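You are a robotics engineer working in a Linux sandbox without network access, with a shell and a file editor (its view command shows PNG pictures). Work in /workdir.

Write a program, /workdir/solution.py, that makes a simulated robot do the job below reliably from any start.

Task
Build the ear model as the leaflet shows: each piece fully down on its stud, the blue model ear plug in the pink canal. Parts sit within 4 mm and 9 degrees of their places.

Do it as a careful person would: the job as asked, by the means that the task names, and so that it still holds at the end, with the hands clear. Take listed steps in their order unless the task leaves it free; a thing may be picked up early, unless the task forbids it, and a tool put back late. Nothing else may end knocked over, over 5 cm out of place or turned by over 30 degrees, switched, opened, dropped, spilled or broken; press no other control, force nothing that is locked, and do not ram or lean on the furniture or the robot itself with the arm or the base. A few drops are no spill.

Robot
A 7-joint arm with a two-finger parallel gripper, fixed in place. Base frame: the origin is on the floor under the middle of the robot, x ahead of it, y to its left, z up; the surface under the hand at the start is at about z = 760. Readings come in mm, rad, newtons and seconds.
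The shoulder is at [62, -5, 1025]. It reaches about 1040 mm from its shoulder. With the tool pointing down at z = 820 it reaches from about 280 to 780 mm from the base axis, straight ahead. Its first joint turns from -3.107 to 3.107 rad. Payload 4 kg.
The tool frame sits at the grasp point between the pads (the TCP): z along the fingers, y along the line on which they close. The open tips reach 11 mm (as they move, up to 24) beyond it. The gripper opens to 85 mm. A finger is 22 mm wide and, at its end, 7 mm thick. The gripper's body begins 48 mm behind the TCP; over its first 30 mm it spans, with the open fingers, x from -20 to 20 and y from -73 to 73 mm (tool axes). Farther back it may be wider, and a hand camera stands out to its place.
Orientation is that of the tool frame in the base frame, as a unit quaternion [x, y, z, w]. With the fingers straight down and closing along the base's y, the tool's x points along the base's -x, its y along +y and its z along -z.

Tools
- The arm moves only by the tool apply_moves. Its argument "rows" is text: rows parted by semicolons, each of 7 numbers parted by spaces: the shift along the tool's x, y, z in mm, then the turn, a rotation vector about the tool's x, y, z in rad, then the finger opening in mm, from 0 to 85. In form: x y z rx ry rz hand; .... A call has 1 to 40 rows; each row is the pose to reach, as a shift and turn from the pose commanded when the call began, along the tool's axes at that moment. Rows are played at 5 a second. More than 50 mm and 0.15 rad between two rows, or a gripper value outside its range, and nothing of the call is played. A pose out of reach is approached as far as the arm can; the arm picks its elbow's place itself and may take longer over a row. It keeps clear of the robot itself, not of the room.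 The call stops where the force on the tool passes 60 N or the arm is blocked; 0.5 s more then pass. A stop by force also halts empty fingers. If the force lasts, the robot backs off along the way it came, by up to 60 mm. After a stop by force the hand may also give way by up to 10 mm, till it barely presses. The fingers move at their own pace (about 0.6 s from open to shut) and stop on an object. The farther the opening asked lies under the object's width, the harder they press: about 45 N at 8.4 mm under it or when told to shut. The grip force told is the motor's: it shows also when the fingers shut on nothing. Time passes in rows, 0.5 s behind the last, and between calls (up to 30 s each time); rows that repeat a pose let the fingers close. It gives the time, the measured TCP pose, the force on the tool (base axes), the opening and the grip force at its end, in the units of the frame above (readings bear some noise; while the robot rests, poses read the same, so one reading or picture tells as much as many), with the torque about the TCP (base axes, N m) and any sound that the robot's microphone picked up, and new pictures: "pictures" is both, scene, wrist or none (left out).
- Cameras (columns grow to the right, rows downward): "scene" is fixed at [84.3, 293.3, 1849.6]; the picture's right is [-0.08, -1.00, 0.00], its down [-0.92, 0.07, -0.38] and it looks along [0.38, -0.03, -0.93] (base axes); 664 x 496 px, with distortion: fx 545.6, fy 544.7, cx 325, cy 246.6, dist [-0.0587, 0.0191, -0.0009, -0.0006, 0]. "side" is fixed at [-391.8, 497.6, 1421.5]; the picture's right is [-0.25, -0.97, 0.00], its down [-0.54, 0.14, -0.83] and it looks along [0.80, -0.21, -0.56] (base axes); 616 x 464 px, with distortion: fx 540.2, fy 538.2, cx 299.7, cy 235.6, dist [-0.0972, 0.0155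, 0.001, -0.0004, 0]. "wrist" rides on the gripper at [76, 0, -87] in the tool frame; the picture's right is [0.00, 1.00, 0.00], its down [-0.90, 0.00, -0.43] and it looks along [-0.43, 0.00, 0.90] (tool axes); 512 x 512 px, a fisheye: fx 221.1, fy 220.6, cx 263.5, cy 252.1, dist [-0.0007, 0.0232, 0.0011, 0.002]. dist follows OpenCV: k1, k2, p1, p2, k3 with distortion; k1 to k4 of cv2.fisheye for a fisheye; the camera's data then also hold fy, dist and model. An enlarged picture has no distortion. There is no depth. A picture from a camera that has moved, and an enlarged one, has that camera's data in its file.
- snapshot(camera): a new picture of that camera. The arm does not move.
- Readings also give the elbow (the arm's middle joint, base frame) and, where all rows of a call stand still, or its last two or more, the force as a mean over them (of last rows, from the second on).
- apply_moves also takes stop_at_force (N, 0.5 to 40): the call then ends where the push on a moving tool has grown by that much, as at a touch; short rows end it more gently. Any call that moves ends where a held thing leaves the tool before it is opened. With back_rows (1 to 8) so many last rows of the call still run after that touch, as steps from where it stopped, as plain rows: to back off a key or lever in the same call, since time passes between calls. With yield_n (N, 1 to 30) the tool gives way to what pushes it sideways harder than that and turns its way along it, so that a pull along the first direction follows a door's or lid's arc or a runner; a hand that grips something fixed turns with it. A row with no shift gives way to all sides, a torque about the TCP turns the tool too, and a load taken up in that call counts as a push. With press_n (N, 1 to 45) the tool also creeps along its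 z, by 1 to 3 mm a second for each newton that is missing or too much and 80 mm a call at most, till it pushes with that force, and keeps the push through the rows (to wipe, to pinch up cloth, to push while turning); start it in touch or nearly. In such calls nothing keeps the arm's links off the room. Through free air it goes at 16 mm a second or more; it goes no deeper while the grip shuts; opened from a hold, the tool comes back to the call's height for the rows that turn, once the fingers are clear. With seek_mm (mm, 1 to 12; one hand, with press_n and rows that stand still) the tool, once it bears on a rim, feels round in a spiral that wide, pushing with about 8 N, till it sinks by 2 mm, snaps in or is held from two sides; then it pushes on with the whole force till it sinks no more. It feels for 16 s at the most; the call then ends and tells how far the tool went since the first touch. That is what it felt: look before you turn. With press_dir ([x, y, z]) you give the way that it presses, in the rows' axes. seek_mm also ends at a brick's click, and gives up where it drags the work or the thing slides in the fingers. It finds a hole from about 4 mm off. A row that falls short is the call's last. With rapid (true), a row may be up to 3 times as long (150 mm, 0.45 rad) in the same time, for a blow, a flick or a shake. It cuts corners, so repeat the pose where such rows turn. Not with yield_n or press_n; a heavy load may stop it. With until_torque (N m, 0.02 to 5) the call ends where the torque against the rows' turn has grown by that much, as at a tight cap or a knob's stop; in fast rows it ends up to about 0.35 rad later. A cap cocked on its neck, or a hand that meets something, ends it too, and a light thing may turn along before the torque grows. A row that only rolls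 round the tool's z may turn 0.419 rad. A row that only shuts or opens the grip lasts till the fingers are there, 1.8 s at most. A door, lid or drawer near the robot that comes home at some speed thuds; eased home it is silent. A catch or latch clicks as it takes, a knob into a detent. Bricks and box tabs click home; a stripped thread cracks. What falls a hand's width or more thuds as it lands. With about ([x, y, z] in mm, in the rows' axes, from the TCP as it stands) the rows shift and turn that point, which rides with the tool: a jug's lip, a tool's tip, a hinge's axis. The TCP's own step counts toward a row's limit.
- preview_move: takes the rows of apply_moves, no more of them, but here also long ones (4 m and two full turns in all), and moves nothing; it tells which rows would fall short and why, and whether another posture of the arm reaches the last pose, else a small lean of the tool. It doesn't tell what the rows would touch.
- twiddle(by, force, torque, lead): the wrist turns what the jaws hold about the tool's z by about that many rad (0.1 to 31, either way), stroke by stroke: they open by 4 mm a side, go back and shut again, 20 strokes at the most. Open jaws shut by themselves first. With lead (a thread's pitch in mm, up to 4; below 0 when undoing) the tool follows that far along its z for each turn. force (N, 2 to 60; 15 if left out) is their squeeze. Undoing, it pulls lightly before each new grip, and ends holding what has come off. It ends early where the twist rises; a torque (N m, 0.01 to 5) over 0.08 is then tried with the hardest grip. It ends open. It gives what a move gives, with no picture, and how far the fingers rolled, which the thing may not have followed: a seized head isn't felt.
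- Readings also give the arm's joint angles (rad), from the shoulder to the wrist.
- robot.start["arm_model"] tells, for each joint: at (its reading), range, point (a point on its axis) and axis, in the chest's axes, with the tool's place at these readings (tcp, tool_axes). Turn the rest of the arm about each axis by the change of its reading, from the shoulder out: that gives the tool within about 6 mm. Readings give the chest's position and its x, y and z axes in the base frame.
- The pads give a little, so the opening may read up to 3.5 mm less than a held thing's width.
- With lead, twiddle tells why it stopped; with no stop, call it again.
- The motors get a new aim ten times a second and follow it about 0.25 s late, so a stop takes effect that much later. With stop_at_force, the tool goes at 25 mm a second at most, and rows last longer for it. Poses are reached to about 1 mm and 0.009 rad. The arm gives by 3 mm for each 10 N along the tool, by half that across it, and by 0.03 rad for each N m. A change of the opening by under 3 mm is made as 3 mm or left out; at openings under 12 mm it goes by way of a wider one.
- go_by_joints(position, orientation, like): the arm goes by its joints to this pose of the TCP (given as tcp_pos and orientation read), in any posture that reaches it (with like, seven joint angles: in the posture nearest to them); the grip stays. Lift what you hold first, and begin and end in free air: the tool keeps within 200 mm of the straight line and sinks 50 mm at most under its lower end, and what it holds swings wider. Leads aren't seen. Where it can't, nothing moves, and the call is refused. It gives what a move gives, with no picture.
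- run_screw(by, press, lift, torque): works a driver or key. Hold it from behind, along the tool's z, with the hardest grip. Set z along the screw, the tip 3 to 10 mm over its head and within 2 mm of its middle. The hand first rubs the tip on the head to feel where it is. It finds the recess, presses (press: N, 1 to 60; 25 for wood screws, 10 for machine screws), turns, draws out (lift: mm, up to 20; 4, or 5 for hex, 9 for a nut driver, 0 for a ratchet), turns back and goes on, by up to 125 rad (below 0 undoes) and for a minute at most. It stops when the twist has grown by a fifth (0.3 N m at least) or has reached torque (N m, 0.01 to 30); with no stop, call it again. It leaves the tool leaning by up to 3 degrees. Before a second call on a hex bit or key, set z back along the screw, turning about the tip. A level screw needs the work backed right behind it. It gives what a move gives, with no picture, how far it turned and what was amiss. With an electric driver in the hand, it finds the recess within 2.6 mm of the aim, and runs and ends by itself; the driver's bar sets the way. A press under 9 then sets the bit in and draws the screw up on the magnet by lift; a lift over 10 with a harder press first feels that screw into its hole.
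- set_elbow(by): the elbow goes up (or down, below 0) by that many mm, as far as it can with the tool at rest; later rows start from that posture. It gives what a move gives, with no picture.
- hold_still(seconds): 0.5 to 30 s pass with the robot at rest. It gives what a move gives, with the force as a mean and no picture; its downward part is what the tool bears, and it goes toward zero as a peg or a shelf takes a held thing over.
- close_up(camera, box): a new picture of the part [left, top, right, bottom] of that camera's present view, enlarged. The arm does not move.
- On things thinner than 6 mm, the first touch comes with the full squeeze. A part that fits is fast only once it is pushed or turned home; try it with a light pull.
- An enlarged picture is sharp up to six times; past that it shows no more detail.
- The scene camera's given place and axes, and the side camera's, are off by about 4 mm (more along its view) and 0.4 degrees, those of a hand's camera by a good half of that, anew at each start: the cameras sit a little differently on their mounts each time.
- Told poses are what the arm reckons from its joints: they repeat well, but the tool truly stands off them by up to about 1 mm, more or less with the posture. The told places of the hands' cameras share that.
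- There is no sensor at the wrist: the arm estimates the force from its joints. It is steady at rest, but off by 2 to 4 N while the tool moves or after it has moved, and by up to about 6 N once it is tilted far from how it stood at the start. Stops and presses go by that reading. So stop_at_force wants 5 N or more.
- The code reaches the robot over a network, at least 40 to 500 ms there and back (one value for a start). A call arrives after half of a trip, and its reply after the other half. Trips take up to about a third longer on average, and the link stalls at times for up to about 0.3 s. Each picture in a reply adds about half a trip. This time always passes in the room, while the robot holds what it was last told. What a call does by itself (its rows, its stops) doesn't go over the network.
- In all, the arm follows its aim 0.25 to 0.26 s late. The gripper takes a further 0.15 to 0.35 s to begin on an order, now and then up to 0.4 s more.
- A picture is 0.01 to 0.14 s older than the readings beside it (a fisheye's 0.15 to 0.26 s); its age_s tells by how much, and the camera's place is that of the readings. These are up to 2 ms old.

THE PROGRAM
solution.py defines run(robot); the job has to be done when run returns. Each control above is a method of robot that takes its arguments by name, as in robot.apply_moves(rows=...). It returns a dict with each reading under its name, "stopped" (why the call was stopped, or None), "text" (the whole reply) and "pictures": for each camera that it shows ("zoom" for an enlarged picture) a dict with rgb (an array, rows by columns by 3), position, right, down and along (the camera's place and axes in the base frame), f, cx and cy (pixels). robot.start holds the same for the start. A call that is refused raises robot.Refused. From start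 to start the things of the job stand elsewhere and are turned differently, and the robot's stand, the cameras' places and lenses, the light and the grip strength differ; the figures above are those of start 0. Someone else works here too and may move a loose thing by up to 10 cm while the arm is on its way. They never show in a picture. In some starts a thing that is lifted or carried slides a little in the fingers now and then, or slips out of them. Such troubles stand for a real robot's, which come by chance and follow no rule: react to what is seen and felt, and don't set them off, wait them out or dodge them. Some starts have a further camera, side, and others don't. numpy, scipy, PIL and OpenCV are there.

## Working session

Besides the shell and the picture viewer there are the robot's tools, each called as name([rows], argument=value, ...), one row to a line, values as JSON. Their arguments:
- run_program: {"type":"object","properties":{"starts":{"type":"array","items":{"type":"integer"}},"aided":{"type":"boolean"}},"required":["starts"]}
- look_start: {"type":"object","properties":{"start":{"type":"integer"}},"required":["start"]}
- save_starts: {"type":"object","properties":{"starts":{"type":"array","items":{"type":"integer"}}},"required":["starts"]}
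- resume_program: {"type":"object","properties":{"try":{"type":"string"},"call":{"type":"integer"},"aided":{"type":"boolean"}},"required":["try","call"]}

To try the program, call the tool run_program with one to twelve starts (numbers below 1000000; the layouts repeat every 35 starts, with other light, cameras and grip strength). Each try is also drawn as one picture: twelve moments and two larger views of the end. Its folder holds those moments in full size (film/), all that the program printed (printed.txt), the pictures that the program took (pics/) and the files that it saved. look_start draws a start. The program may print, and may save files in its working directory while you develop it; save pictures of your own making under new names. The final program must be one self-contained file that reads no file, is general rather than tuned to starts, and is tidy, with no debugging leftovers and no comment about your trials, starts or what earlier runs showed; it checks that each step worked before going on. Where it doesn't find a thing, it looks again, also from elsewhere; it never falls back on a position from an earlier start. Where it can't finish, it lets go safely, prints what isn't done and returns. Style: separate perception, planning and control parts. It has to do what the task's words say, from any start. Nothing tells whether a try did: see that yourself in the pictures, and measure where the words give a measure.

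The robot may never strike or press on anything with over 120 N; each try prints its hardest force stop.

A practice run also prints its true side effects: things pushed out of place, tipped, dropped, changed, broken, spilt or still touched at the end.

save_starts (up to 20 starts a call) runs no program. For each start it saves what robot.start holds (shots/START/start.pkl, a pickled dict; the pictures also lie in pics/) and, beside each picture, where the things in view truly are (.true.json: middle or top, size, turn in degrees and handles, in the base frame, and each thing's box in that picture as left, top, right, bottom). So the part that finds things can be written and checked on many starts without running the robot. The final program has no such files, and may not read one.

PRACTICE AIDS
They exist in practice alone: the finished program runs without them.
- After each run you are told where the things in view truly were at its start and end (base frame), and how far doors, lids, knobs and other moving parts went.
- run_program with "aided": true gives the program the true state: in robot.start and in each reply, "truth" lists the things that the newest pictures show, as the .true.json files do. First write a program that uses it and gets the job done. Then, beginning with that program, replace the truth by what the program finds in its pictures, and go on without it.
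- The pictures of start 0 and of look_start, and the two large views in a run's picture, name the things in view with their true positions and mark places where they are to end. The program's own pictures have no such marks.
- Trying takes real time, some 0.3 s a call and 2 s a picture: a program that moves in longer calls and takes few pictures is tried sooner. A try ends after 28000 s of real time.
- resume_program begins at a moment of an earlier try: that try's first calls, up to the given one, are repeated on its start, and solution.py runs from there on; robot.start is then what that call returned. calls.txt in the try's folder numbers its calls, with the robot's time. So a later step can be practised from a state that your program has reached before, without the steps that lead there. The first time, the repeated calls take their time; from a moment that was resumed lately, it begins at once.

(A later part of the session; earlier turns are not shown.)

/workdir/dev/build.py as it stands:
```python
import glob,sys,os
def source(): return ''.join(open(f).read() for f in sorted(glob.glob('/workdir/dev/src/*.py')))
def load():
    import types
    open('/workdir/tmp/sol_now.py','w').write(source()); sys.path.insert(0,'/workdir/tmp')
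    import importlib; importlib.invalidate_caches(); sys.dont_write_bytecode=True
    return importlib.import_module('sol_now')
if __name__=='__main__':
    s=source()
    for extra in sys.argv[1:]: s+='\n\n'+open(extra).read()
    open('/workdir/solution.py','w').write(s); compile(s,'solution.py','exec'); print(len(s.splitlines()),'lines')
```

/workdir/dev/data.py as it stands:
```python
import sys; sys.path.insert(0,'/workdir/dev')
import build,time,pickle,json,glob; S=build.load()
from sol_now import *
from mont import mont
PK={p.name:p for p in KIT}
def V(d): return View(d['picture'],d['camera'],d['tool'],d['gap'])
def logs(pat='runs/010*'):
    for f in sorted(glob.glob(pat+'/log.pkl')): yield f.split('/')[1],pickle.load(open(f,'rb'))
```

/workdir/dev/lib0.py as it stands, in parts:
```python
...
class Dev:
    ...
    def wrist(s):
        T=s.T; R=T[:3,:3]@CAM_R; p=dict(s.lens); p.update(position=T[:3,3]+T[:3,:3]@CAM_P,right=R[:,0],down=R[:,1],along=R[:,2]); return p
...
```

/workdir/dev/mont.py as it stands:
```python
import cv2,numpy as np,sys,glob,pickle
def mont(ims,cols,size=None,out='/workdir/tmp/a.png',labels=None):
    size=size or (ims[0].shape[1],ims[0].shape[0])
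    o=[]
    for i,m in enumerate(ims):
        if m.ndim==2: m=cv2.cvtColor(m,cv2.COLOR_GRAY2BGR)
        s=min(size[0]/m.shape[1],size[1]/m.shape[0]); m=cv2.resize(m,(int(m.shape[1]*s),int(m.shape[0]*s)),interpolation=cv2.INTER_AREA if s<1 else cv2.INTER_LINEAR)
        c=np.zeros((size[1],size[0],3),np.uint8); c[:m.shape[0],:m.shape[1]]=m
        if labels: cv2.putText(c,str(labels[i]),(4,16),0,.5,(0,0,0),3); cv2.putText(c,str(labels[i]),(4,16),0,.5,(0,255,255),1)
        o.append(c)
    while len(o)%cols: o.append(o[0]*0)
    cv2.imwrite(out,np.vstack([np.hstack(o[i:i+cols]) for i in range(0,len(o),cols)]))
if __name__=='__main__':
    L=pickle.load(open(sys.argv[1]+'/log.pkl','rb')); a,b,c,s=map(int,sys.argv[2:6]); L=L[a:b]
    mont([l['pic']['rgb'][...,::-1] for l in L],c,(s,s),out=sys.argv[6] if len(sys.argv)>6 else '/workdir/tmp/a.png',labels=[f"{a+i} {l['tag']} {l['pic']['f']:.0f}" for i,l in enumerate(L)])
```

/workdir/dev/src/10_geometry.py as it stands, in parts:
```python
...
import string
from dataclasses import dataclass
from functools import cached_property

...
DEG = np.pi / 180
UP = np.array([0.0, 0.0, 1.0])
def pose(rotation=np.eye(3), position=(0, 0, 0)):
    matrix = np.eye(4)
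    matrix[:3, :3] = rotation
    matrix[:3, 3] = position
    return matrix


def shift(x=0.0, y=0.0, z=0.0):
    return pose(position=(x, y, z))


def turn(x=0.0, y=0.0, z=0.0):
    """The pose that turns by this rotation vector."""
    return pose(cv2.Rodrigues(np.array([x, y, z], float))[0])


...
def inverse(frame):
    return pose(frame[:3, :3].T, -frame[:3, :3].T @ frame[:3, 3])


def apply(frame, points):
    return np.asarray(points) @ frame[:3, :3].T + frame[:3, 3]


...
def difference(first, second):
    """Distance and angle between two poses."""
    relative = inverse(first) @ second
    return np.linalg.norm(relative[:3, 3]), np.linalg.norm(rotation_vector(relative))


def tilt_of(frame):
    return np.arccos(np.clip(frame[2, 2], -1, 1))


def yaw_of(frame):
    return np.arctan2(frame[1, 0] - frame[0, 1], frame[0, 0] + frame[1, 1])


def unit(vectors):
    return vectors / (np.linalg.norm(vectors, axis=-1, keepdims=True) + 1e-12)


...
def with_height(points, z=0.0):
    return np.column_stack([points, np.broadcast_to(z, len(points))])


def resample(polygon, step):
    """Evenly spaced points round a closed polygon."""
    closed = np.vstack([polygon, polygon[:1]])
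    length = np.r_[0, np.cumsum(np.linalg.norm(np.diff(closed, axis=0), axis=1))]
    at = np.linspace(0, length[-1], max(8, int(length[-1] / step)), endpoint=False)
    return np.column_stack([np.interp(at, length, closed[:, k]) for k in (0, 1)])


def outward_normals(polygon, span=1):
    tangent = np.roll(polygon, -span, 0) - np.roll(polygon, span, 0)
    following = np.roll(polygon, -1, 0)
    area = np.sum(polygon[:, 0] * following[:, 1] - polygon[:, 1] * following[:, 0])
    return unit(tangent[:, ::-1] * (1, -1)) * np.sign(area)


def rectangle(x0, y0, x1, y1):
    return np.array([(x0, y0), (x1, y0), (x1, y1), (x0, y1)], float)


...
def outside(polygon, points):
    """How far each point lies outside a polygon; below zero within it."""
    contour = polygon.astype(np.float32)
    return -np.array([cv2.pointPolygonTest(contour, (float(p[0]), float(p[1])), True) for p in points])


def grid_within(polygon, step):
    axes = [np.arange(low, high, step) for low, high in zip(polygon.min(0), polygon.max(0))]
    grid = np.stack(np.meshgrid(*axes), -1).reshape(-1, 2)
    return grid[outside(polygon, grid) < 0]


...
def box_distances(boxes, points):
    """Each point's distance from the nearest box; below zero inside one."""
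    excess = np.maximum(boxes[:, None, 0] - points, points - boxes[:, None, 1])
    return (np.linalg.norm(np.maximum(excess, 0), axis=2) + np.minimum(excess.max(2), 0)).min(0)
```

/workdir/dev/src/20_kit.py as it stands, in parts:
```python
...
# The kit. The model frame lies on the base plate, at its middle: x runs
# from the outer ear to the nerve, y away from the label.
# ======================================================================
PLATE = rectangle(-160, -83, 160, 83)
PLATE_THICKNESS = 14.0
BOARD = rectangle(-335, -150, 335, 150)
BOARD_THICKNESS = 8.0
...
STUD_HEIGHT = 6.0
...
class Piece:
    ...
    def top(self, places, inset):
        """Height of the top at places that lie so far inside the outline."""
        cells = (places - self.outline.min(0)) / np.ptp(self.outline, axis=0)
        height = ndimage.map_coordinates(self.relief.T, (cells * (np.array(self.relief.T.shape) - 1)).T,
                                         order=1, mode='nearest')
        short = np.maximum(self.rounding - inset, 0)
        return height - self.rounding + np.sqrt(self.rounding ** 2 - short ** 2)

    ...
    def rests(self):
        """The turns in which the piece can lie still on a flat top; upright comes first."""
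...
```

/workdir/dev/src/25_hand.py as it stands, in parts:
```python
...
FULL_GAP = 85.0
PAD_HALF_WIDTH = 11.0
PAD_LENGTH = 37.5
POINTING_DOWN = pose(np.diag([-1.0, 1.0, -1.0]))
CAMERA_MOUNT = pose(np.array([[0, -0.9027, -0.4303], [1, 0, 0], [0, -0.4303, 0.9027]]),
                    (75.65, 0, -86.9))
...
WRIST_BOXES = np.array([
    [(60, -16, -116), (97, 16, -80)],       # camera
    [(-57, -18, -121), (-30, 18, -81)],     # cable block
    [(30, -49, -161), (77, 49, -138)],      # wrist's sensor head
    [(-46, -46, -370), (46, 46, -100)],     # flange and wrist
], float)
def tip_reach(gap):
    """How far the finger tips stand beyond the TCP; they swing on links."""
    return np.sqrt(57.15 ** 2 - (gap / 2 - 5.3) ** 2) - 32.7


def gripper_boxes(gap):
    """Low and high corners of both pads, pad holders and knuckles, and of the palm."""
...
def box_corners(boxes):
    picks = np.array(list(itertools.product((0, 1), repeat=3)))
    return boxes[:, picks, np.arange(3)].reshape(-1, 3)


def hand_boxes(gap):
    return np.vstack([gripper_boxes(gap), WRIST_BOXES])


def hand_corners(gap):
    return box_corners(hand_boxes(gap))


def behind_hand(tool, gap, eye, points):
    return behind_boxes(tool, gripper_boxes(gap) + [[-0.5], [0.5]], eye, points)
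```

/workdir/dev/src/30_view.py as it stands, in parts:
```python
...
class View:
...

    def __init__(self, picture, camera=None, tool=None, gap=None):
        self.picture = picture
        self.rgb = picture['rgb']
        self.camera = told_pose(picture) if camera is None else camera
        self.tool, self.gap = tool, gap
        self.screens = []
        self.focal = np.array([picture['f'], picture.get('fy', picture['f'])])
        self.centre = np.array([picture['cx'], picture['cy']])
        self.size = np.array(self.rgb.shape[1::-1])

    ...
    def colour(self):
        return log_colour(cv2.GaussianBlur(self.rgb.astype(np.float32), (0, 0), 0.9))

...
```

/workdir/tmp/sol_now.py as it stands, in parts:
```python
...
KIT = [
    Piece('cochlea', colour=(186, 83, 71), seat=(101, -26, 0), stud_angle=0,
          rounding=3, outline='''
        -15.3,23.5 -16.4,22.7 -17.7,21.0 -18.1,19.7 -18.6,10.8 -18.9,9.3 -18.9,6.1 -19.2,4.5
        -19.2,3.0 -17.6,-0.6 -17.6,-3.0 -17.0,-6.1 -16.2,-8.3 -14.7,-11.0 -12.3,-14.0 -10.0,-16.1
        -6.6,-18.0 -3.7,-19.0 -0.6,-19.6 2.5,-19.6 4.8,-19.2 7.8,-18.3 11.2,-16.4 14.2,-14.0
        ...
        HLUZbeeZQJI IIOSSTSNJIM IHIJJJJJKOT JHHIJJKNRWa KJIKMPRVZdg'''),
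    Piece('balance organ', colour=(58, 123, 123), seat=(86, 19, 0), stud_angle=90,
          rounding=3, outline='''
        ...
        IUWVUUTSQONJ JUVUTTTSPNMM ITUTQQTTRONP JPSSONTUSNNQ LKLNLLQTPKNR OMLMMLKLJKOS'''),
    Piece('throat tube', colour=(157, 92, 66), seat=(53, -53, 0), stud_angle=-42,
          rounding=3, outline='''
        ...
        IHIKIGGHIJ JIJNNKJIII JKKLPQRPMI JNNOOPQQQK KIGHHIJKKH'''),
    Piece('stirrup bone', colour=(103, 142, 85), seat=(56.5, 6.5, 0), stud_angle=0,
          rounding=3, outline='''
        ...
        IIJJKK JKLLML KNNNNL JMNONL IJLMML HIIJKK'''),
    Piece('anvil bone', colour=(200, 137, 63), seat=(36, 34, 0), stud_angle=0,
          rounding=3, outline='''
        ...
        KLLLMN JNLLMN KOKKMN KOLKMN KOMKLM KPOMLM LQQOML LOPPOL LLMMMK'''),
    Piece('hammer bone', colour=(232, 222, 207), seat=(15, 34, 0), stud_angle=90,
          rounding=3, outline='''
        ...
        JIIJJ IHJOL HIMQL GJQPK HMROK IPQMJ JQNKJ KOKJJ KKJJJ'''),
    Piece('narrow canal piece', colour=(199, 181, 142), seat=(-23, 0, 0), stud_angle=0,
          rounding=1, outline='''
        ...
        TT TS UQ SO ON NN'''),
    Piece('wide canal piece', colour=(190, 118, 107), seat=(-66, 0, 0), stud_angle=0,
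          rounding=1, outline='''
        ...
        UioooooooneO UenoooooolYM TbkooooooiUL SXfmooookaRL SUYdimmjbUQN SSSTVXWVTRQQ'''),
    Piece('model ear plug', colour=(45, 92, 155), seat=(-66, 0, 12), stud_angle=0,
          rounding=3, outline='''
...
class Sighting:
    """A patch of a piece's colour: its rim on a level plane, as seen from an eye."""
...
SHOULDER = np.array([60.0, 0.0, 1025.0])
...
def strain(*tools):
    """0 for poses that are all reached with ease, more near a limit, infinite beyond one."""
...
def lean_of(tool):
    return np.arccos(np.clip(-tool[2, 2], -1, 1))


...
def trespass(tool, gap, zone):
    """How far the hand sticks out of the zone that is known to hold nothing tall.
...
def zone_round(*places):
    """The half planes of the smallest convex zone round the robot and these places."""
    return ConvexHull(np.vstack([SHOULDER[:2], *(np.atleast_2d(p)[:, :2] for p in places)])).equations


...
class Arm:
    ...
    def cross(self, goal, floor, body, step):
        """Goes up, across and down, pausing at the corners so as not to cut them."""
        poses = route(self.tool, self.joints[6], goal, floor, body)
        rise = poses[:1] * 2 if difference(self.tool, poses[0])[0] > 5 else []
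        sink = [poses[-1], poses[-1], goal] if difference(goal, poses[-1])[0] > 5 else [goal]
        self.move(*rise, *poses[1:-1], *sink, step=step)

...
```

View /workdir/start0/pics/000_scene.png

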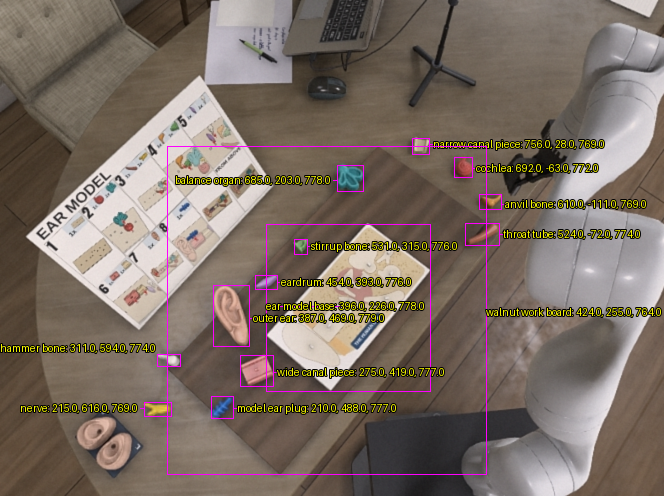

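```bash
cd /workdir && cat > dev/src/41_bench.py <<'EOF'


# ======================================================================
# Planning: what stands where, and the room that it leaves the hand
# ======================================================================

def slab(outline, thickness):
    """The box under an outline."""
    return np.array([[(*outline.min(0), -thickness), (*outline.max(0), 0)]], float)


class Bench:
    """What is known of the work place: the tops, the loose pieces and the seated ones."""

    def __init__(self, plate):
        self.plate = plate
        self.board = plate @ shift(y=40, z=-PLATE_THICKNESS)
        self.loose = {}
        self.seated = []

    @property
    def levels(self):
        """The heights of the table, the board and the plate."""
        return self.plate[2, 3] - np.array([PLATE_THICKNESS + BOARD_THICKNESS, PLATE_THICKNESS, 0])

    @property
    def floor(self):
        """The height from which on hand and load pass over all that lies about."""
        return self.plate[2, 3] + 46

    @property
    def slabs(self):
        """The board and the plate, each as a frame with a box."""
        return [(self.board, slab(BOARD, BOARD_THICKNESS)), (self.plate, slab(PLATE, PLATE_THICKNESS))]

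    def zone(self, *places):
        return zone_round(apply(self.board, with_height(BOARD)), *places)

    def seat(self, piece):
        return self.plate @ piece.seat

    def heights(self, points):
        """How far each point is from the nearest top."""
        return np.min([points[:, 2] - self.levels[0],
                       *(box_distances(box, apply(inverse(frame), points)) for frame, box in self.slabs)], axis=0)

    def things(self, without, near, radius):
        """Points on all that stands within a radius of a place, but for one piece."""
        points = [np.zeros((0, 3))]
        for piece in KIT:
            if piece is without:
                continue
            if piece in self.seated:
                points.append(apply(self.seat(piece), piece.cloud))
                continue
            if piece.seat[2, 3] == 0:
                points.append(apply(self.seat(piece), with_height(resample(piece.socket[:, :2], 2), STUD_HEIGHT)))
            if piece in self.loose:
                rim = self.loose[piece].rim[:, :2]
                patch = np.vstack([resample(rim, 3), grid_within(rim, 6)])
                points += [with_height(patch, self.levels[1] + rise) for rise in (0, 12, 24)]
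        points = np.vstack(points)
        return points[np.linalg.norm(points[:, :2] - near[:2], axis=1) < radius]


class Surroundings:
    """The room for the hand round one place."""
    BODY_MARGIN = 6.0

    def __init__(self, bench, piece, place):
        self.bench = bench
        self.things = bench.things(piece, place, 170)
        edges = np.vstack([apply(frame, with_height(resample(rectangle(*box[0, 0, :2], *box[0, 1, :2]), 2)))
                           for frame, box in bench.slabs])
        self.edges = edges[np.linalg.norm(edges - place, axis=1) < 170]

    def boxes(self, gap):
        return np.vstack([gripper_boxes(gap), WRIST_BOXES + [[-self.BODY_MARGIN], [self.BODY_MARGIN]]])

    def from_tops(self, tool, gap):
        boxes = self.boxes(gap)
        return min(self.bench.heights(apply(tool, box_corners(boxes))).min(),
                   box_distances(boxes, apply(inverse(tool), self.edges)).min(initial=50))

    def from_things(self, tool, gap):
        return box_distances(self.boxes(gap), apply(inverse(tool), self.things)).min(initial=50)
EOF
cat > dev/src/42_grips.py <<'EOF'


# ======================================================================
# Planning: grips, and where a piece goes with them
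# ======================================================================

@dataclass
class Grip:
    """The tool's pose in a piece's frame, and the piece's width between the pads."""
    frame: np.ndarray
    width: float
    cost: float


@dataclass
class Plan:
    """A grip with the openings before and after it, and the pose in which the piece is to end."""
    grip: Grip
    opening: float
    goal: np.ndarray
    release: float
    cost: float


@dataclass
class Pinch:
    """Two facing places on a piece's wall: a frame midway, with y through them."""
    frame: np.ndarray
    pad_offset: float
    width: float
    cost: float

    def grip(self, depth, pitch=0.0, flip=0.0, cost=0.0):
        """The grip whose tips go this far past the pinch's frame."""
        frame = (self.frame @ turn(y=pitch) @ shift(x=self.pad_offset) @ turn(z=flip) @ POINTING_DOWN
                 @ shift(z=depth - tip_reach(self.width)))
        return Grip(frame, self.width, self.cost + cost)


PINCH_HEIGHT = 8.0


@cache
def pinches(piece):
    """The ways in which flat pads hold a piece by its wall, the firmest first."""
    rim = resample(piece.outline, 0.5)
    rim_normals = outward_normals(rim, 2)
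    found = []
    for angle in np.arange(0, 180, 2) * DEG:
        spin = turn(z=angle)[:2, :2]
        points, normals, middle = rim @ spin, rim_normals @ spin, piece.middle[:2] @ spin
        for pad in np.arange(points[:, 0].min() - 8, points[:, 0].max() + 8, 1.5):
            covered = np.flatnonzero(np.abs(points[:, 0] - pad) < PAD_HALF_WIDTH - 0.5)
            x, y = points[covered].T
            width = np.ptp(y)
            left, right = covered[y > y.max() - 0.25], covered[y < y.min() + 0.25]
            lines = unit(points[left, None] - points[right])
            squareness = np.min([(lines * normals[left, None]).sum(2), -(lines * normals[right]).sum(2),
                                 lines[..., 1]], axis=0)
            slant = np.arccos(min(squareness.max(), 1))
            if slant > 22 * DEG or not 9 < width < FULL_GAP - 9:
                continue
            centre = (points[left, 0].mean() + points[right, 0].mean()) / 2
            off_pad = max(np.abs(points[side, 0] - pad).min() for side in (left, right))
            seating = min(np.ptp(y + 0.07 * x), np.ptp(y - 0.07 * x)) - width
            cost = (slant / (6 * DEG) + max(0, off_pad - 6) / 2 + abs(centre - middle[0]) / 12
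                    + abs(pad - centre) / 20 + 1 - np.clip(seating / 0.5, -1, 1) + max(0, width - 62) / 8)
            found.append(Pinch(turn(z=angle) @ shift(centre, (y.max() + y.min()) / 2, PINCH_HEIGHT),
                               pad - centre, width, cost))
    return sorted(found, key=lambda pinch: pinch.cost)


def distinct_pinches(piece):
    """The firmest pinch of each group of similar ones."""
    kept = {}
    for pinch in pinches(piece):
        kept.setdefault((round(yaw_of(pinch.frame) / (8 * DEG)), *np.round(pinch.frame[:2, 3] / 10)), pinch)
    return list(kept.values())


def shortfall(room, wanted, least):
    """The cost of having less room than wanted: from 0 up to 3 at the least, then infinite."""
    return np.inf if room < least else 3 * max(0.0, (wanted - room) / (wanted - least)) ** 2


def cheapest(candidates, assess):
    """The plan of least cost, given that none costs less than its candidate."""
    best = None
    for candidate in sorted(candidates, key=lambda c: c.cost):
        if best and candidate.cost >= best.cost:
            break
        plan = assess(candidate, best.cost if best else np.inf)
        if plan and plan.cost < (best.cost if best else np.inf):
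            best = plan
    return best


def backed_off(tool, distance=APPROACH):
    return tool @ shift(z=-distance)


class Pick:
    """Judges grips on a piece as it lies."""

    def __init__(self, bench, piece, frame):
        self.piece, self.frame = piece, frame
        self.around = Surroundings(bench, piece, frame[:3, 3])
        self.zone = bench.zone(apply(frame, piece.corners))

    def judge(self, grip, limit=np.inf):
        """The cost of taking the piece with this grip, and the opening to come with."""
        tool = self.frame @ grip.frame
        if lean_of(tool) > 60 * DEG:
            return np.inf, None
        cost = 2 * strain(tool, backed_off(tool), shift(z=60) @ tool)
        if cost < limit:
            cost += trespass(tool, grip.width + 10, self.zone) / 5
            cost += shortfall(self.around.from_tops(tool, grip.width), 3.0, 1.2)
        if cost >= limit:
            return np.inf, None
        body = apply(inverse(grip.frame), self.piece.cloud)
        choices = []
        for spare, price in ((16, 0), (11, 0.3), (7, 1.2)):
            gap = min(grip.width + spare, FULL_GAP)
            choices.append((cost + price + shortfall(self.around.from_tops(tool, gap), 3.0, 1.2)
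                            + shortfall(self.around.from_things(tool, gap), 8.0, 0.5)
                            + shortfall(box_distances(hand_boxes(gap), body).min(), 3.0, 1.5), gap))
            if choices[-1][0] < cost + price + 0.3:
                break
        return min(choices)


def hidden_share(piece, grip):
    """The part of a held piece's rim that the fingers hide from the hand's camera."""
    rim = resample(piece.outline, 4)
    points = apply(inverse(grip.frame), np.vstack([with_height(rim, 2), with_height(rim, 13)]))
    return np.mean(behind_hand(np.eye(4), grip.width, CAMERA_MOUNT[:3, 3], points))


def plan_seating(bench, piece, frame=None):
    """The best plan that takes a piece from where it lies straight to its seat, or None.

    With no pose given, it is the plan for a piece that lies as well as can be.
    """
    pick = None if frame is None else Pick(bench, piece, frame)
    seat = bench.seat(piece)
    around = Surroundings(bench, piece, seat[:3, 3])

    def assess(grip, limit):
        tool = seat @ grip.frame
        cost = grip.cost + 2 * strain(tool) + 3 * hidden_share(piece, grip)
        if cost < limit:
            cost += 2 * shortfall(around.from_things(tool, grip.width + 4), 2.5, 0.3)
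        if cost >= limit:
            return None
        effort, opening = pick.judge(grip, limit - cost) if pick else (0, None)
        if cost + effort >= limit:
            return None
        release = next((gap for gap in (grip.width + 10, grip.width + 7)
                        if around.from_things(tool, gap) > 2.5), grip.width + 4)
        return Plan(grip, opening, seat, release, cost + effort)

    return cheapest([pinch.grip(PINCH_HEIGHT - tips, 0, flip, (tips - 4) / 4 + np.linalg.norm(pinch.frame[:2, 3]) / 25)
                     for pinch in pinches(piece)[:600] for tips in (4, 7, 9.5) for flip in (0, np.pi)], assess)


def holds_as_meant(piece, grip):
    """Whether the pads of a pitched grip meet the piece where its pinch has them."""
    x, y, z = apply(inverse(grip.frame), piece.cloud).T
    tip = tip_reach(grip.width)
    y = y[(np.abs(x) < PAD_HALF_WIDTH) & (z < tip) & (z > tip - PAD_LENGTH)]
    return len(y) > 0 and max(abs(y.max() - grip.width / 2), abs(y.min() + grip.width / 2)) < 0.8


def lying(piece, attitude, level):
    """The pose of a piece with this attitude that just touches a level top, over the origin."""
    corners = apply(attitude, piece.corners)
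    return shift(*-apply(attitude, piece.middle)[:2], level - corners[:, 2].min()) @ attitude


def ways_to_lay(piece, frame, grip):
    """Attitudes in which a gripped piece may be let go on a flat top, each with its cost."""
    closing = grip.frame[:3, 1]
    ways = []
    for rest in piece.rests + ([pose(frame[:3, :3])] if tilt_of(frame) > 60 * DEG else []):
        price = 0 if tilt_of(rest) == 0 else 8 + tilt_of(rest) / (20 * DEG)
        for slack in (0, -10, 10, -20, 20) if price == 0 else (0,):
            attitude = rest @ turn(*closing * slack * DEG)
            tool = lying(piece, attitude, 0) @ grip.frame
            boxes = Surroundings.boxes(grip.width)
            cost = (price + abs(slack) / 8 + (lean_of(tool) / (35 * DEG)) ** 2
                    + shortfall(apply(tool, box_corners(boxes))[:, 2].min(), 3.0, 1.2))
            if lean_of(tool) < 58 * DEG and np.isfinite(cost):
                ways.append((cost, attitude))
    return sorted(ways, key=lambda way: way[0])


def plan_laying(bench, piece, grip, attitude, start):
    """Where on the board to lay a gripped piece so that it is easy to take again, or None."""
    level = lying(piece, attitude, bench.levels[1])
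    things = bench.things(piece, bench.board[:3, 3], 600)
    crowd = cKDTree(np.vstack([things[:, :2], apply(bench.plate, with_height(resample(PLATE, 5)))[:, :2]]))
    spots = apply(bench.board, with_height(grid_within(BOARD * 0.93, 15)))
    spots = spots[outside(PLATE, apply(inverse(bench.plate), spots)) > 20]
    on_side = tilt_of(attitude) > 45 * DEG
    candidates = []
    for yaw in np.arange(0, 360, 20) * DEG:
        turned = turn(z=yaw) @ level
        rim = apply(turned, piece.corners)
        rim = resample(rim[ConvexHull(rim[:, :2]).vertices, :2], 8)
        rims = spots[:, None, :2] + rim
        room = crowd.query(rims)[0].min(1)
        inside = (BOARD.max(0) - np.abs((rims - bench.board[:2, 3]) @ bench.board[:2, :2])).min((1, 2))
        for spot, free, margin in zip(spots, room, inside):
            outward = spot[:2] - SHOULDER[:2]
            cost = (shortfall(free, 36, 6) + shortfall(margin, 22, 6) + np.linalg.norm(spot - start[:3, 3]) / 500
                    + ((np.linalg.norm(outward) - 520) / 130) ** 2
                    + on_side * 2 * (1 + unit(outward) @ turned[:2, 2]))
            if np.isfinite(cost):
                candidates.append(Plan(grip, None, shift(*spot[:2]) @ turned, min(grip.width + 12, FULL_GAP), cost))

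    def assess(plan, limit):
        tool = plan.goal @ grip.frame
        cost = (plan.cost + 2 * strain(tool, backed_off(tool), shift(z=70) @ tool)
                + trespass(tool, plan.release, bench.zone()) / 5 + 0.2 * difference(start, tool)[1])
        if cost < limit:
            around = Surroundings(bench, piece, tool[:3, 3])
            cost += shortfall(around.from_things(tool, plan.release), 8, 1)
            cost += shortfall(around.from_tops(tool, plan.release), 1.5, 0.5)
        return replace(plan, cost=cost)

    return cheapest(candidates, assess)


def plan_moving(bench, piece, frame):
    """The best plan that lays an awkward piece where and how it is easier to take, or None."""
    pick = Pick(bench, piece, frame)
    grips = []
    for pinch, pitch in itertools.product(distinct_pinches(piece), np.arange(-180, 180, 7.5) * DEG):
        lean = np.arccos(np.clip((frame @ pinch.frame @ turn(y=pitch))[2, 2], -1, 1))
        skew = np.arcsin(min(abs((frame @ pinch.frame)[2, 1]), 1))
        if lean < 60 * DEG:
            cost = (lean / (35 * DEG)) ** 2 + skew / (12 * DEG)
            grips += [replace(pinch, pad_offset=offset).grip(depth, pitch, flip, cost + price + abs(offset) / 8)
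                      for depth, price in ((5, 0), (2.5, 0.6), (0, 1.8))
                      for offset in (0, -5, 5) for flip in (0, np.pi)]

    def assess(grip, limit):
        effort, opening = pick.judge(grip, limit - grip.cost)
        if grip.cost + effort >= limit or not holds_as_meant(piece, grip):
            return None
        ways = ways_to_lay(piece, frame, grip)
        return Plan(grip, opening, ways[0][1], None, grip.cost + effort + ways[0][0]) if ways else None

    taking = cheapest(grips, assess)
    laying = taking and plan_laying(bench, piece, taking.grip, taking.goal, frame @ taking.grip.frame)
    return laying and replace(laying, opening=taking.opening, cost=taking.cost)
EOF
python - <<'EOF'
import re
p='/workdir/dev/src/41_bench.py'; s=open(p).read()
s=s.replace('''    BODY_MARGIN = 6.0

    def __init__''','''
    def __init__''').replace('''    def boxes(self, gap):
        return np.vstack([gripper_boxes(gap), WRIST_BOXES + [[-self.BODY_MARGIN], [self.BODY_MARGIN]]])

''','').replace('self.boxes(gap)','padded_boxes(gap)')
open(p,'w').write(s)
p='/workdir/dev/src/42_grips.py'; s=open(p).read()
s=s.replace("Surroundings.boxes(grip.width)","padded_boxes(grip.width)").replace("PINCH_HEIGHT = 8.0","PINCH_HEIGHT = 8.0\nAPPROACH = 38.0")
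open(p,'w').write(s)
p='/workdir/dev/src/25_hand.py'; s=open(p).read()
s=s.replace('''def hand_corners''','''def padded_boxes(gap):
    """The hand's boxes with a safety margin round the camera and the wrist."""
    return np.vstack([gripper_boxes(gap), WRIST_BOXES + [[-6.0], [6.0]]])


def hand_corners''')
open(p,'w').write(s)
p='/workdir/dev/src/10_geometry.py'; s=open(p).read()
s=s.replace("from dataclasses import dataclass","from dataclasses import dataclass, replace").replace("from functools import cached_property","from functools import cache, cached_property")
open(p,'w').write(s)
EOF
cat > dev/t_plan.py <<'EOF'
import sys; sys.path.insert(0,'/workdir/dev')
from data import *
def truth0(s): return {t['name']:t for f in glob.glob(f'/workdir/shots/{s}/pics/*.true.json') for t in json.load(open(f))['things']}
def frame_of(p,t,board):
    c=np.array(t['centre'],float); mid=(p.corners.min(0)+p.corners.max(0))/2; R=turn(z=t['yaw']*DEG)
    if t['tilt']>2:
        l=apply(inverse(board),c); e=np.abs(l[:2])-BOARD.max(0); k=e.argmax(); out=board[:3,k]*np.sign(l[k])
        R=turn(*np.cross(UP,out)*t['tilt']*DEG); x=np.array([np.cos(t['yaw']*DEG),np.sin(t['yaw']*DEG),0])
        ys=np.arange(0,360,1)*DEG; R=R@turn(z=ys[np.argmax([unit((R@turn(z=y))[:2,0])@x[:2]*(np.linalg.norm((R@turn(z=y))[:2,0])>.2)+(t['tilt']>60)*np.linalg.norm((R@turn(z=y))[:2,0])*(p.name[:2]=='mo')+(t['tilt']>60)*np.linalg.norm((R@turn(z=y))[:2,1])*(p.name[:2] in('ha','ea')) for y in ys])])
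    F=shift(*c)@R@shift(*-mid); lo=apply(F,p.corners)[:,2].min()
    return shift(z=(760 if t['tilt']>2 or lo<764 else 768)-lo)@F
def bench_of(s):
    T=truth0(s); b=T['ear model base']; B=Bench(shift(*b['centre'][:2],782)@turn(z=b['yaw']*DEG)); w=T['walnut work board']; B.board=shift(*w['centre'][:2],768)@turn(z=w['yaw']*DEG)
    F={p:frame_of(p,T[p.name],B.board) for p in KIT if p.name in T}
    for p,f in F.items():
        r=apply(f,p.corners); B.loose[p]=Sighting(r[ConvexHull(r[:,:2]).vertices],f[:3,3],None,1)
    return B,F
if __name__=='__main__':
  if len(sys.argv)==1:
    B,F=bench_of(0)
    for p in KIT:
        t=time.time(); n=len(pinches(p)); t1=time.time(); P=plan_seating(B,p); g=P.grip; A=Surroundings(B,p,B.seat(p)[:3,3])
        print(f"{p.name[:8]:8} n {n} dist {len(distinct_pinches(p))} {t1-t:.1f}s {time.time()-t1:.1f}s cost {P.cost:.1f} base {g.cost:.1f} th {np.arctan2(g.frame[1,0],g.frame[0,0])/DEG:.0f} at {np.round(g.frame[:2,3],1)} h {g.frame[2,3]-tip_reach(g.width):.1f} w {g.width:.1f} rel {P.release-g.width:.0f} clear {A.from_things(B.seat(p)@g.frame,g.width+4):.1f} hid {hidden_share(p,g):.2f}"); B.seated.append(p)
  else:
   for s in eval(sys.argv[1]):
    B,F=bench_of(s); o=''; t=time.time()
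    for p in KIT:
        if p not in F: o+=f' MISSING {p.name[:4]}'; B.seated.append(p); continue
        f=F[p]; ideal=plan_seating(B,p).cost; st=''
        for k in range(4):
            P=plan_seating(B,p,f) if tilt_of(f)<3*DEG else None
            if P and (P.cost<ideal+2.5 or k): st+=f' S{P.cost-ideal:.1f}' if P.cost-ideal>1.5 else ''; break
            M=plan_moving(B,p,f)
            if not M: st+=f' NONE(t{tilt_of(f)/DEG:.0f} r{np.hypot(*f[:2,3]):.0f})'; break
            st+=f" M{M.cost:.1f}(t{tilt_of(f)/DEG:.0f} l{lean_of(f@M.grip.frame)/DEG:.0f}>t{tilt_of(M.goal)/DEG:.0f})"
            f=M.goal if tilt_of(M.goal)>45*DEG else shift(*M.goal[:2,3],768)@turn(z=yaw_of(M.goal))
        if st: o+=f' | {p.name[:4]}{st}'
        B.seated.append(p); del B.loose[p]
    print(s,f'{time.time()-t:.0f}s',o,flush=True)
EOF
export OMP_NUM_THREADS=1; python dev/t_plan.py
```

```text
cochlea  n 1696 dist 67 0.2s 0.2s cost 1.3 base 1.1 th -70 at [ 0.7 -0.6] h 4.0 w 37.1 rel 10 clear 10.8 hid 0.09
balance  n 1991 dist 105 0.3s 0.1s cost 2.7 base 2.6 th 66 at [ 7.  22.7] h 4.0 w 63.5 rel 10 clear 9.6 hid 0.04
throat t n 607 dist 40 0.2s 0.1s cost 2.9 base 2.6 th -42 at [-7.1  7.4] h 4.0 w 16.1 rel 10 clear 16.6 hid 0.10
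nerve    n 815 dist 39 0.2s 0.2s cost 2.0 base 1.5 th -170 at [2.4 1.4] h 4.0 w 16.0 rel 4 clear 3.1 hid 0.16
stirrup  n 1278 dist 40 0.2s 0.6s cost 2.0 base 1.7 th 2 at [-5.   1.2] h 4.0 w 18.9 rel 10 clear 5.2 hid 0.11
anvil bo n 747 dist 36 0.2s 0.3s cost 2.4 base 2.0 th 180 at [ -2.4 -10.5] h 4.0 w 41.8 rel 7 clear 2.6 hid 0.13
hammer b n 891 dist 29 0.2s 4.3s cost 3.2 base 2.8 th -174 at [ -4.6 -12.3] h 4.0 w 45.8 rel 4 clear 2.1 hid 0.06
eardrum  n 623 dist 27 0.1s 1.8s cost 2.0 base 1.8 th -160 at [-4.2 -1.3] h 4.0 w 47.5 rel 10 clear 3.5 hid 0.06
narrow c n 1237 dist 48 0.2s 1.5s cost 2.3 base 1.8 th -6 at [-9.  -0.3] h 4.0 w 35.2 rel 10 clear 8.6 hid 0.15
wide can n 1237 dist 62 0.2s 0.2s cost 0.9 base 0.1 th -0 at [0.4 0. ] h 4.0 w 42.0 rel 10 clear 18.8 hid 0.27
outer ea n 941 dist 52 0.3s 1.5s cost 4.5 base 3.5 th 92 at [-3.7 33.7] h 4.0 w 52.0 rel 10 clear 2.9 hid 0.31
model ea n 1245 dist 77 0.2s 8.3s cost 3.2 base 3.0 th 180 at [ 8.1 -0. ] h 9.5 w 19.0 rel 10 clear 3.7 hid 0.04
```

```bash
cd /workdir && export OMP_NUM_THREADS=1; (timeout 560 python dev/t_plan.py "range(0,35,2)" > tmp/p0.txt 2>&1 &) ; sleep 1; timeout 560 python dev/t_plan.py "range(1,35,2)" > tmp/p1.txt 2>&1; sleep 10; cat tmp/p0.txt tmp/p1.txt | sort -n | cut -c1-330
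```

```text
                                                                                                     ~^^^^^^^^^^^^^^^^^^^^^
        ~~~~~~~~^^^
    B,F=bench_of(s); o=''; t=time.time()
    T=truth0(s); b=T['ear model base']; B=Bench(shift(*b['centre'][:2],782)@turn(z=b['yaw']*DEG)); w=T['walnut work board']; B.board=shift(*w['centre'][:2],768)@turn(z=w['yaw']*DEG)
  File "/workdir/dev/t_plan.py", line 13, in bench_of
  File "/workdir/dev/t_plan.py", line 26, in <module>
0 46s  | thro M4.7(t16 l16>t0) | hamm M3.1(t16 l10>t0)
KeyError: 'walnut work board'
Traceback (most recent call last):
1 104s  | coch M3.0(t0 l23>t0) | hamm M2.5(t17 l10>t0) | narr M2.2(t0 l8>t0)
2 81s  | coch M3.0(t0 l23>t0) | bala M2.3(t0 l8>t0) | narr M3.0(t21 l14>t0) | wide M2.3(t0 l8>t0)
3 64s  | thro M3.4(t12 l12>t0) | narr M2.5(t16 l9>t0)
4 105s  | bala M2.9(t15 l1>t0) | nerv M5.3(t29 l17>t0) | mode M2.4(t0 l8>t0)
5 70s  | bala M2.8(t11 l6>t0) | narr M2.9(t20 l13>t0) | oute M1.3(t0 l0>t0) S4.8
6 66s  | thro M21.4(t32 l34>t0) | wide S1.6 | mode M14.4(t93 l5>t93) M7.3(t93 l33>t20)
7 58s  | coch M2.0(t0 l15>t0) | bala M2.8(t13 l5>t0)
9 45s 
```

```bash
cd /workdir; pgrep -af t_plan; cat tmp/p0.txt tmp/p1.txt | grep -E '^[0-9]' | sort -n | cut -c1-330; python - <<'EOF'
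import sys; sys.path.insert(0,'/workdir/dev')
from t_plan import *
for s in range(35):
    T=truth0(s); m=[p.name for p in KIT if p.name not in T]+([] if 'walnut work board' in T else ['board'])
    if m: print(s,m,[k for k in T if k not in PK])
EOF
```

```text
0 46s  | thro M4.7(t16 l16>t0) | hamm M3.1(t16 l10>t0)
1 104s  | coch M3.0(t0 l23>t0) | hamm M2.5(t17 l10>t0) | narr M2.2(t0 l8>t0)
2 81s  | coch M3.0(t0 l23>t0) | bala M2.3(t0 l8>t0) | narr M3.0(t21 l14>t0) | wide M2.3(t0 l8>t0)
3 64s  | thro M3.4(t12 l12>t0) | narr M2.5(t16 l9>t0)
4 105s  | bala M2.9(t15 l1>t0) | nerv M5.3(t29 l17>t0) | mode M2.4(t0 l8>t0)
5 70s  | bala M2.8(t11 l6>t0) | narr M2.9(t20 l13>t0) | oute M1.3(t0 l0>t0) S4.8
6 66s  | thro M21.4(t32 l34>t0) | wide S1.6 | mode M14.4(t93 l5>t93) M7.3(t93 l33>t20)
7 58s  | coch M2.0(t0 l15>t0) | bala M2.8(t13 l5>t0)
8 71s  | bala M3.3(t10 l9>t0) | thro M5.6(t0 l30>t0)
9 45s 
10 85s  | bala M2.0(t8 l8>t0) | eard M1.0(t0 l0>t0)
12 81s  | coch M2.1(t0 l15>t0) | bala S1.6 | anvi M2.1(t0 l8>t0) | mode M3.5(t18 l12>t0)
11 ['board'] ['ear model base']
16 ['board'] ['ear model base']
17 ['board'] ['ear model base']
23 ['board'] ['ear model base', 'table tripod', 'mobile phone', 'pocket camera']
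24 ['board'] ['ear model base']
27 ['board'] ['ear model base']
28 ['board'] ['ear model base']
31 ['board'] ['ear model base']
```

```bash
cd /workdir && python - <<'EOF'
p='/workdir/dev/src/41_bench.py'; s=open(p).read()
i=s.index('class Surroundings:')
s=s[:i]+'''def room_from(points, tool, gap, most=10.0):
    """The distance between the hand and the nearest of the points, up to a bound."""
    boxes = padded_boxes(gap)
    corners = apply(tool, box_corners(boxes)).reshape(-1, 8, 3)
    low = corners[..., 2].min(1) < points[:, 2].max(initial=0) + most
    if not low.any():
        return most
    near = ((points > corners[low].min((0, 1)) - most) & (points < corners[low].max((0, 1)) + most)).all(1)
    return box_distances(boxes[low], apply(inverse(tool), points[near])).min(initial=most)


class Surroundings:
    """The room for the hand round one place."""

    def __init__(self, bench, piece, place):
        self.bench = bench
        self.things = bench.things(piece, place, 170)
        self.edges = np.vstack([apply(frame, with_height(resample(rectangle(*box[0, 0, :2], *box[0, 1, :2]), 2)))
                                for frame, box in bench.slabs])

    def from_tops(self, tool, gap):
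        return min(self.bench.heights(apply(tool, box_corners(padded_boxes(gap)))).min(),
                   room_from(self.edges, tool, gap))

    def from_things(self, tool, gap):
        return room_from(self.things, tool, gap)
'''
open(p,'w').write(s)
p='/workdir/dev/src/42_grips.py'; s=open(p).read()
a=s.index('def cheapest'); b=s.index('def backed_off')
s=s[:a]+'''def cheapest(candidates, assess, limit=np.inf):
    """The plan of least cost under a limit, given that none costs less than its candidate."""
    best = None
    for candidate in sorted(candidates, key=lambda c: c.cost):
        if candidate.cost >= limit:
            break
        plan = assess(candidate, limit)
        if plan and plan.cost < limit:
            best, limit = plan, plan.cost
    return best


'''+s[b:]
s=s.replace("def plan_seating(bench, piece, frame=None):","def plan_seating(bench, piece, frame=None, limit=np.inf):")
s=s.replace("for flip in (0, np.pi)], assess)","for flip in (0, np.pi)], assess, limit)")
s=s.replace("        body = apply(inverse(grip.frame), self.piece.cloud)\n","        body = apply(self.frame, self.piece.cloud)\n")
s=s.replace("shortfall(box_distances(hand_boxes(gap), body).min(), 3.0, 1.5)","shortfall(room_from(body, tool, gap, 3.0), 3.0, 1.5)")
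s=s.replace('''    on_side = tilt_of(attitude) > 45 * DEG
''','''    on_side = tilt_of(attitude) > 45 * DEG
    seating = None if on_side else plan_seating(bench, piece)
''')
s=s.replace('''            cost += shortfall(around.from_tops(tool, plan.release), 1.5, 0.5)
''','''            cost += shortfall(around.from_tops(tool, plan.release), 1.5, 0.5)
        if cost < limit and seating:
            upright = shift(*plan.goal[:2, 3], bench.levels[1]) @ turn(z=yaw_of(plan.goal))
            cost += min(Pick(bench, piece, upright).judge(seating.grip)[0], 4)
''')
open(p,'w').write(s)
p='/workdir/dev/t_plan.py'; s=open(p).read()
s=s.replace("; w=T['walnut work board']; B.board=shift(*w['centre'][:2],768)@turn(z=w['yaw']*DEG)","; w=T.get('walnut work board')\n    if w: B.board=shift(*w['centre'][:2],768)@turn(z=w['yaw']*DEG)")
s=s.replace("P=plan_seating(B,p,f) if","P=plan_seating(B,p,f,ideal+(2.5 if k==0 else 8)) if").replace("if P and (P.cost<ideal+2.5 or k)","if P")
open(p,'w').write(s)
EOF
export OMP_NUM_THREADS=1; (timeout 560 python dev/t_plan.py "range(0,35,2)" > tmp/p0.txt 2>&1 &) ; sleep 1; timeout 560 python dev/t_plan.py "range(1,35,2)" > tmp/p1.txt 2>&1; while pgrep -f t_plan.py >/dev/null; do sleep 2; done; cat tmp/p0.txt tmp/p1.txt | sort -n | cut -c1-300
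```

```text
0 10s  | thro M4.7(t16 l16>t0) | hamm M3.1(t16 l10>t0)
1 16s  | coch M3.0(t0 l23>t0) | hamm M2.5(t17 l10>t0) | narr M2.2(t0 l8>t0)
2 17s  | coch M3.0(t0 l23>t0) | bala M2.3(t0 l8>t0) | narr M3.0(t21 l14>t0) | wide M2.3(t0 l8>t0)
3 10s  | thro M3.4(t12 l12>t0) | narr M2.5(t16 l9>t0)
4 14s  | bala M2.9(t15 l1>t0) | nerv M5.3(t29 l17>t0) | mode M2.4(t0 l8>t0)
5 11s  | bala M2.8(t11 l6>t0) | narr M2.9(t20 l13>t0) | oute M1.3(t0 l0>t0)
6 17s  | thro M21.4(t32 l34>t0) | wide S1.6 | mode M14.4(t93 l5>t93) M7.3(t93 l33>t20)
7 10s  | coch M2.0(t0 l15>t0) | bala M2.8(t13 l5>t0)
8 9s  | bala M3.3(t10 l9>t0) | thro M5.6(t0 l30>t0)
9 7s 
10 9s  | bala M2.0(t8 l8>t0) | eard M1.0(t0 l0>t0)
11 10s  | thro M4.0(t0 l15>t0) | nerv M2.4(t0 l8>t0)
12 12s  | coch M2.1(t0 l15>t0) | bala S1.6 | anvi M2.1(t0 l8>t0) | mode M3.5(t18 l12>t0)
13 5s 
14 7s  | oute M1.3(t0 l0>t0)
15 6s 
16 9s  | narr M2.8(t0 l15>t0)
17 8s  | coch M1.7(t18 l18>t0)
18 13s  | bala M3.1(t12 l9>t0) | nerv M2.3(t12 l5>t0) | hamm M2.8(t0 l15>t0) | wide S1.6
19 11s  | bala M1.7(t8 l8>t0) | hamm M17.0(t94 l4>t90) M16.9(t90 l1>t90) M16.9(t90 l1>t90) M16.9(t90 l1>t90)
20 10s  | coch M3.3(t22 l8>t0) | bala M2.1(t8 l8>t0) | nerv M2.0(t15 l4>t0) | narr M2.7(t22 l15>t0)
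21 11s  | nerv M2.8(t0 l15>t0) | eard M1.0(t0 l0>t0) | wide S1.6
22 9s  | coch M3.7(t18 l15>t10) | hamm M2.9(t12 l7>t0) | narr M4.2(t21 l8>t0)
23 13s  | anvi M4.3(t28 l4>t10) | hamm M8.0(t0 l15>t0)
24 11s  | bala M4.1(t13 l11>t0) | thro M2.9(t6 l6>t0) | nerv M1.0(t11 l11>t0) | anvi M3.4(t17 l17>t0)
25 18s  | bala M4.4(t0 l30>t0) | hamm S1.6 | eard M15.7(t99 l6>t99) M15.2(t99 l9>t90) M15.6(t90 l3>t90) M15.6(t90 l3>t90) | narr M2.2(t0 l8>t0) | mode M3.0(t13 l10>t0)
26 14s  | coch M3.2(t0 l23>t0) | hamm M17.0(t92 l3>t90) M16.9(t90 l1>t90) M16.9(t90 l1>t90) M16.9(t90 l1>t90)
27 12s  | coch M2.8(t20 l11>t0) | bala M2.3(t13 l13>t0) | anvi M3.3(t0 l15>t0) | hamm M2.7(t14 l14>t0)
28 19s  | coch M1.6(t0 l8>t0) | bala M2.5(t13 l6>t0) | hamm M19.2(t94 l4>t90) M16.9(t90 l1>t90) M16.9(t90 l1>t90) M16.9(t90 l1>t90) | wide S1.6 | mode M2.7(t18 l11>t0)
29 17s  | coch M1.7(t0 l8>t0) | bala M3.1(t0 l15>t0) | hamm M16.5(t92 l2>t90) M14.1(t90 l20>t20)
30 10s  | anvi M4.6(t23 l11>t0) | wide S2.5 | mode S1.7
31 11s  | narr M1.2(t0 l0>t0)
32 7s  | thro M3.4(t7 l2>t0)
33 12s  | coch M2.1(t15 l0>t0) | stir M10.3(t94 l29>t20)
34 6s 
```

```bash
cd /workdir && cat > tmp/r.py <<'EOF'
import sys; sys.path.insert(0,'/workdir/dev')
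from t_plan import *
ims=[]
for name in ['hammer bone','eardrum','stirrup bone','model ear plug','anvil bone','nerve','narrow canal piece','throat tube','wide canal piece','cochlea','balance organ','outer ear']:
    p=PK[name]; print(name,[(round(tilt_of(r)/DEG),round(np.arctan2(-r[2,1],-r[2,0])/DEG)) for r in p.rests[1:]])
    if len(ims)>=12: continue
    for r in p.rests[1:]:
        if not 70<tilt_of(r)/DEG<110 or len(ims)>=12: continue
        F=lying(p,r,0); z=F[:3,2]; F=turn(z=-np.arctan2(z[1],z[0])+np.pi/2)@F
        im=np.full((200,300,3),255,np.uint8); f=lambda P:(P[:,[0,2]]*[4,-4]+[150,180]).round().astype(np.int32)
        cv2.fillPoly(im,[f(apply(F,with_height(p.outline)))],tuple(p.colour[::-1]*.8)); cv2.line(im,(0,180),(300,180),(0,0,0))
        for q in distinct_pinches(p):
            A=F@q.frame
            if abs(A[2,1])<.45: e=f(apply(A,[[0,q.width/2,0],[0,-q.width/2,0]])); cv2.line(im,tuple(e[0]),tuple(e[1]),(0,0,255) if q.cost<4 else (255,0,0)); cv2.putText(im,f'{q.cost:.0f}',tuple(e[0]),0,.4,(0,0,0))
        ims.append(im)
mont(ims,4,(300,200))
EOF
rm -f tmp/a.png; python tmp/r.py
```

```text
hammer bone [(156, -16), (130, -11), (153, -166), (90, -168), (90, -11), (174, -118)]
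eardrum [(169, 16), (173, -162), (90, -163), (90, 17)]
stirrup bone [(177, -89), (90, -113), (90, 115), (90, 0)]
model ear plug [(179, -112), (122, -82), (90, 82), (90, -82)]
anvil bone [(175, -34), (121, -172), (90, -28), (90, -171), (90, 110), (90, 89)]
nerve [(104, -145), (126, 93), (124, -72), (177, 136), (90, 92), (90, -71)]
narrow canal piece [(180, -90), (90, 19), (90, -180), (90, 83), (90, -85)]
throat tube [(178, 93), (162, -134), (132, -134), (90, 53), (90, -134)]
wide canal piece [(179, -124), (90, 90), (90, -180), (90, 0), (90, -90)]
cochlea [(156, 160), (90, -167), (90, -51), (90, 68), (90, -35)]
balance organ [(177, 98), (90, 24), (90, -56), (90, 103), (90, -160)]
outer ear [(180, -38), (94, 2), (90, -167)]
```

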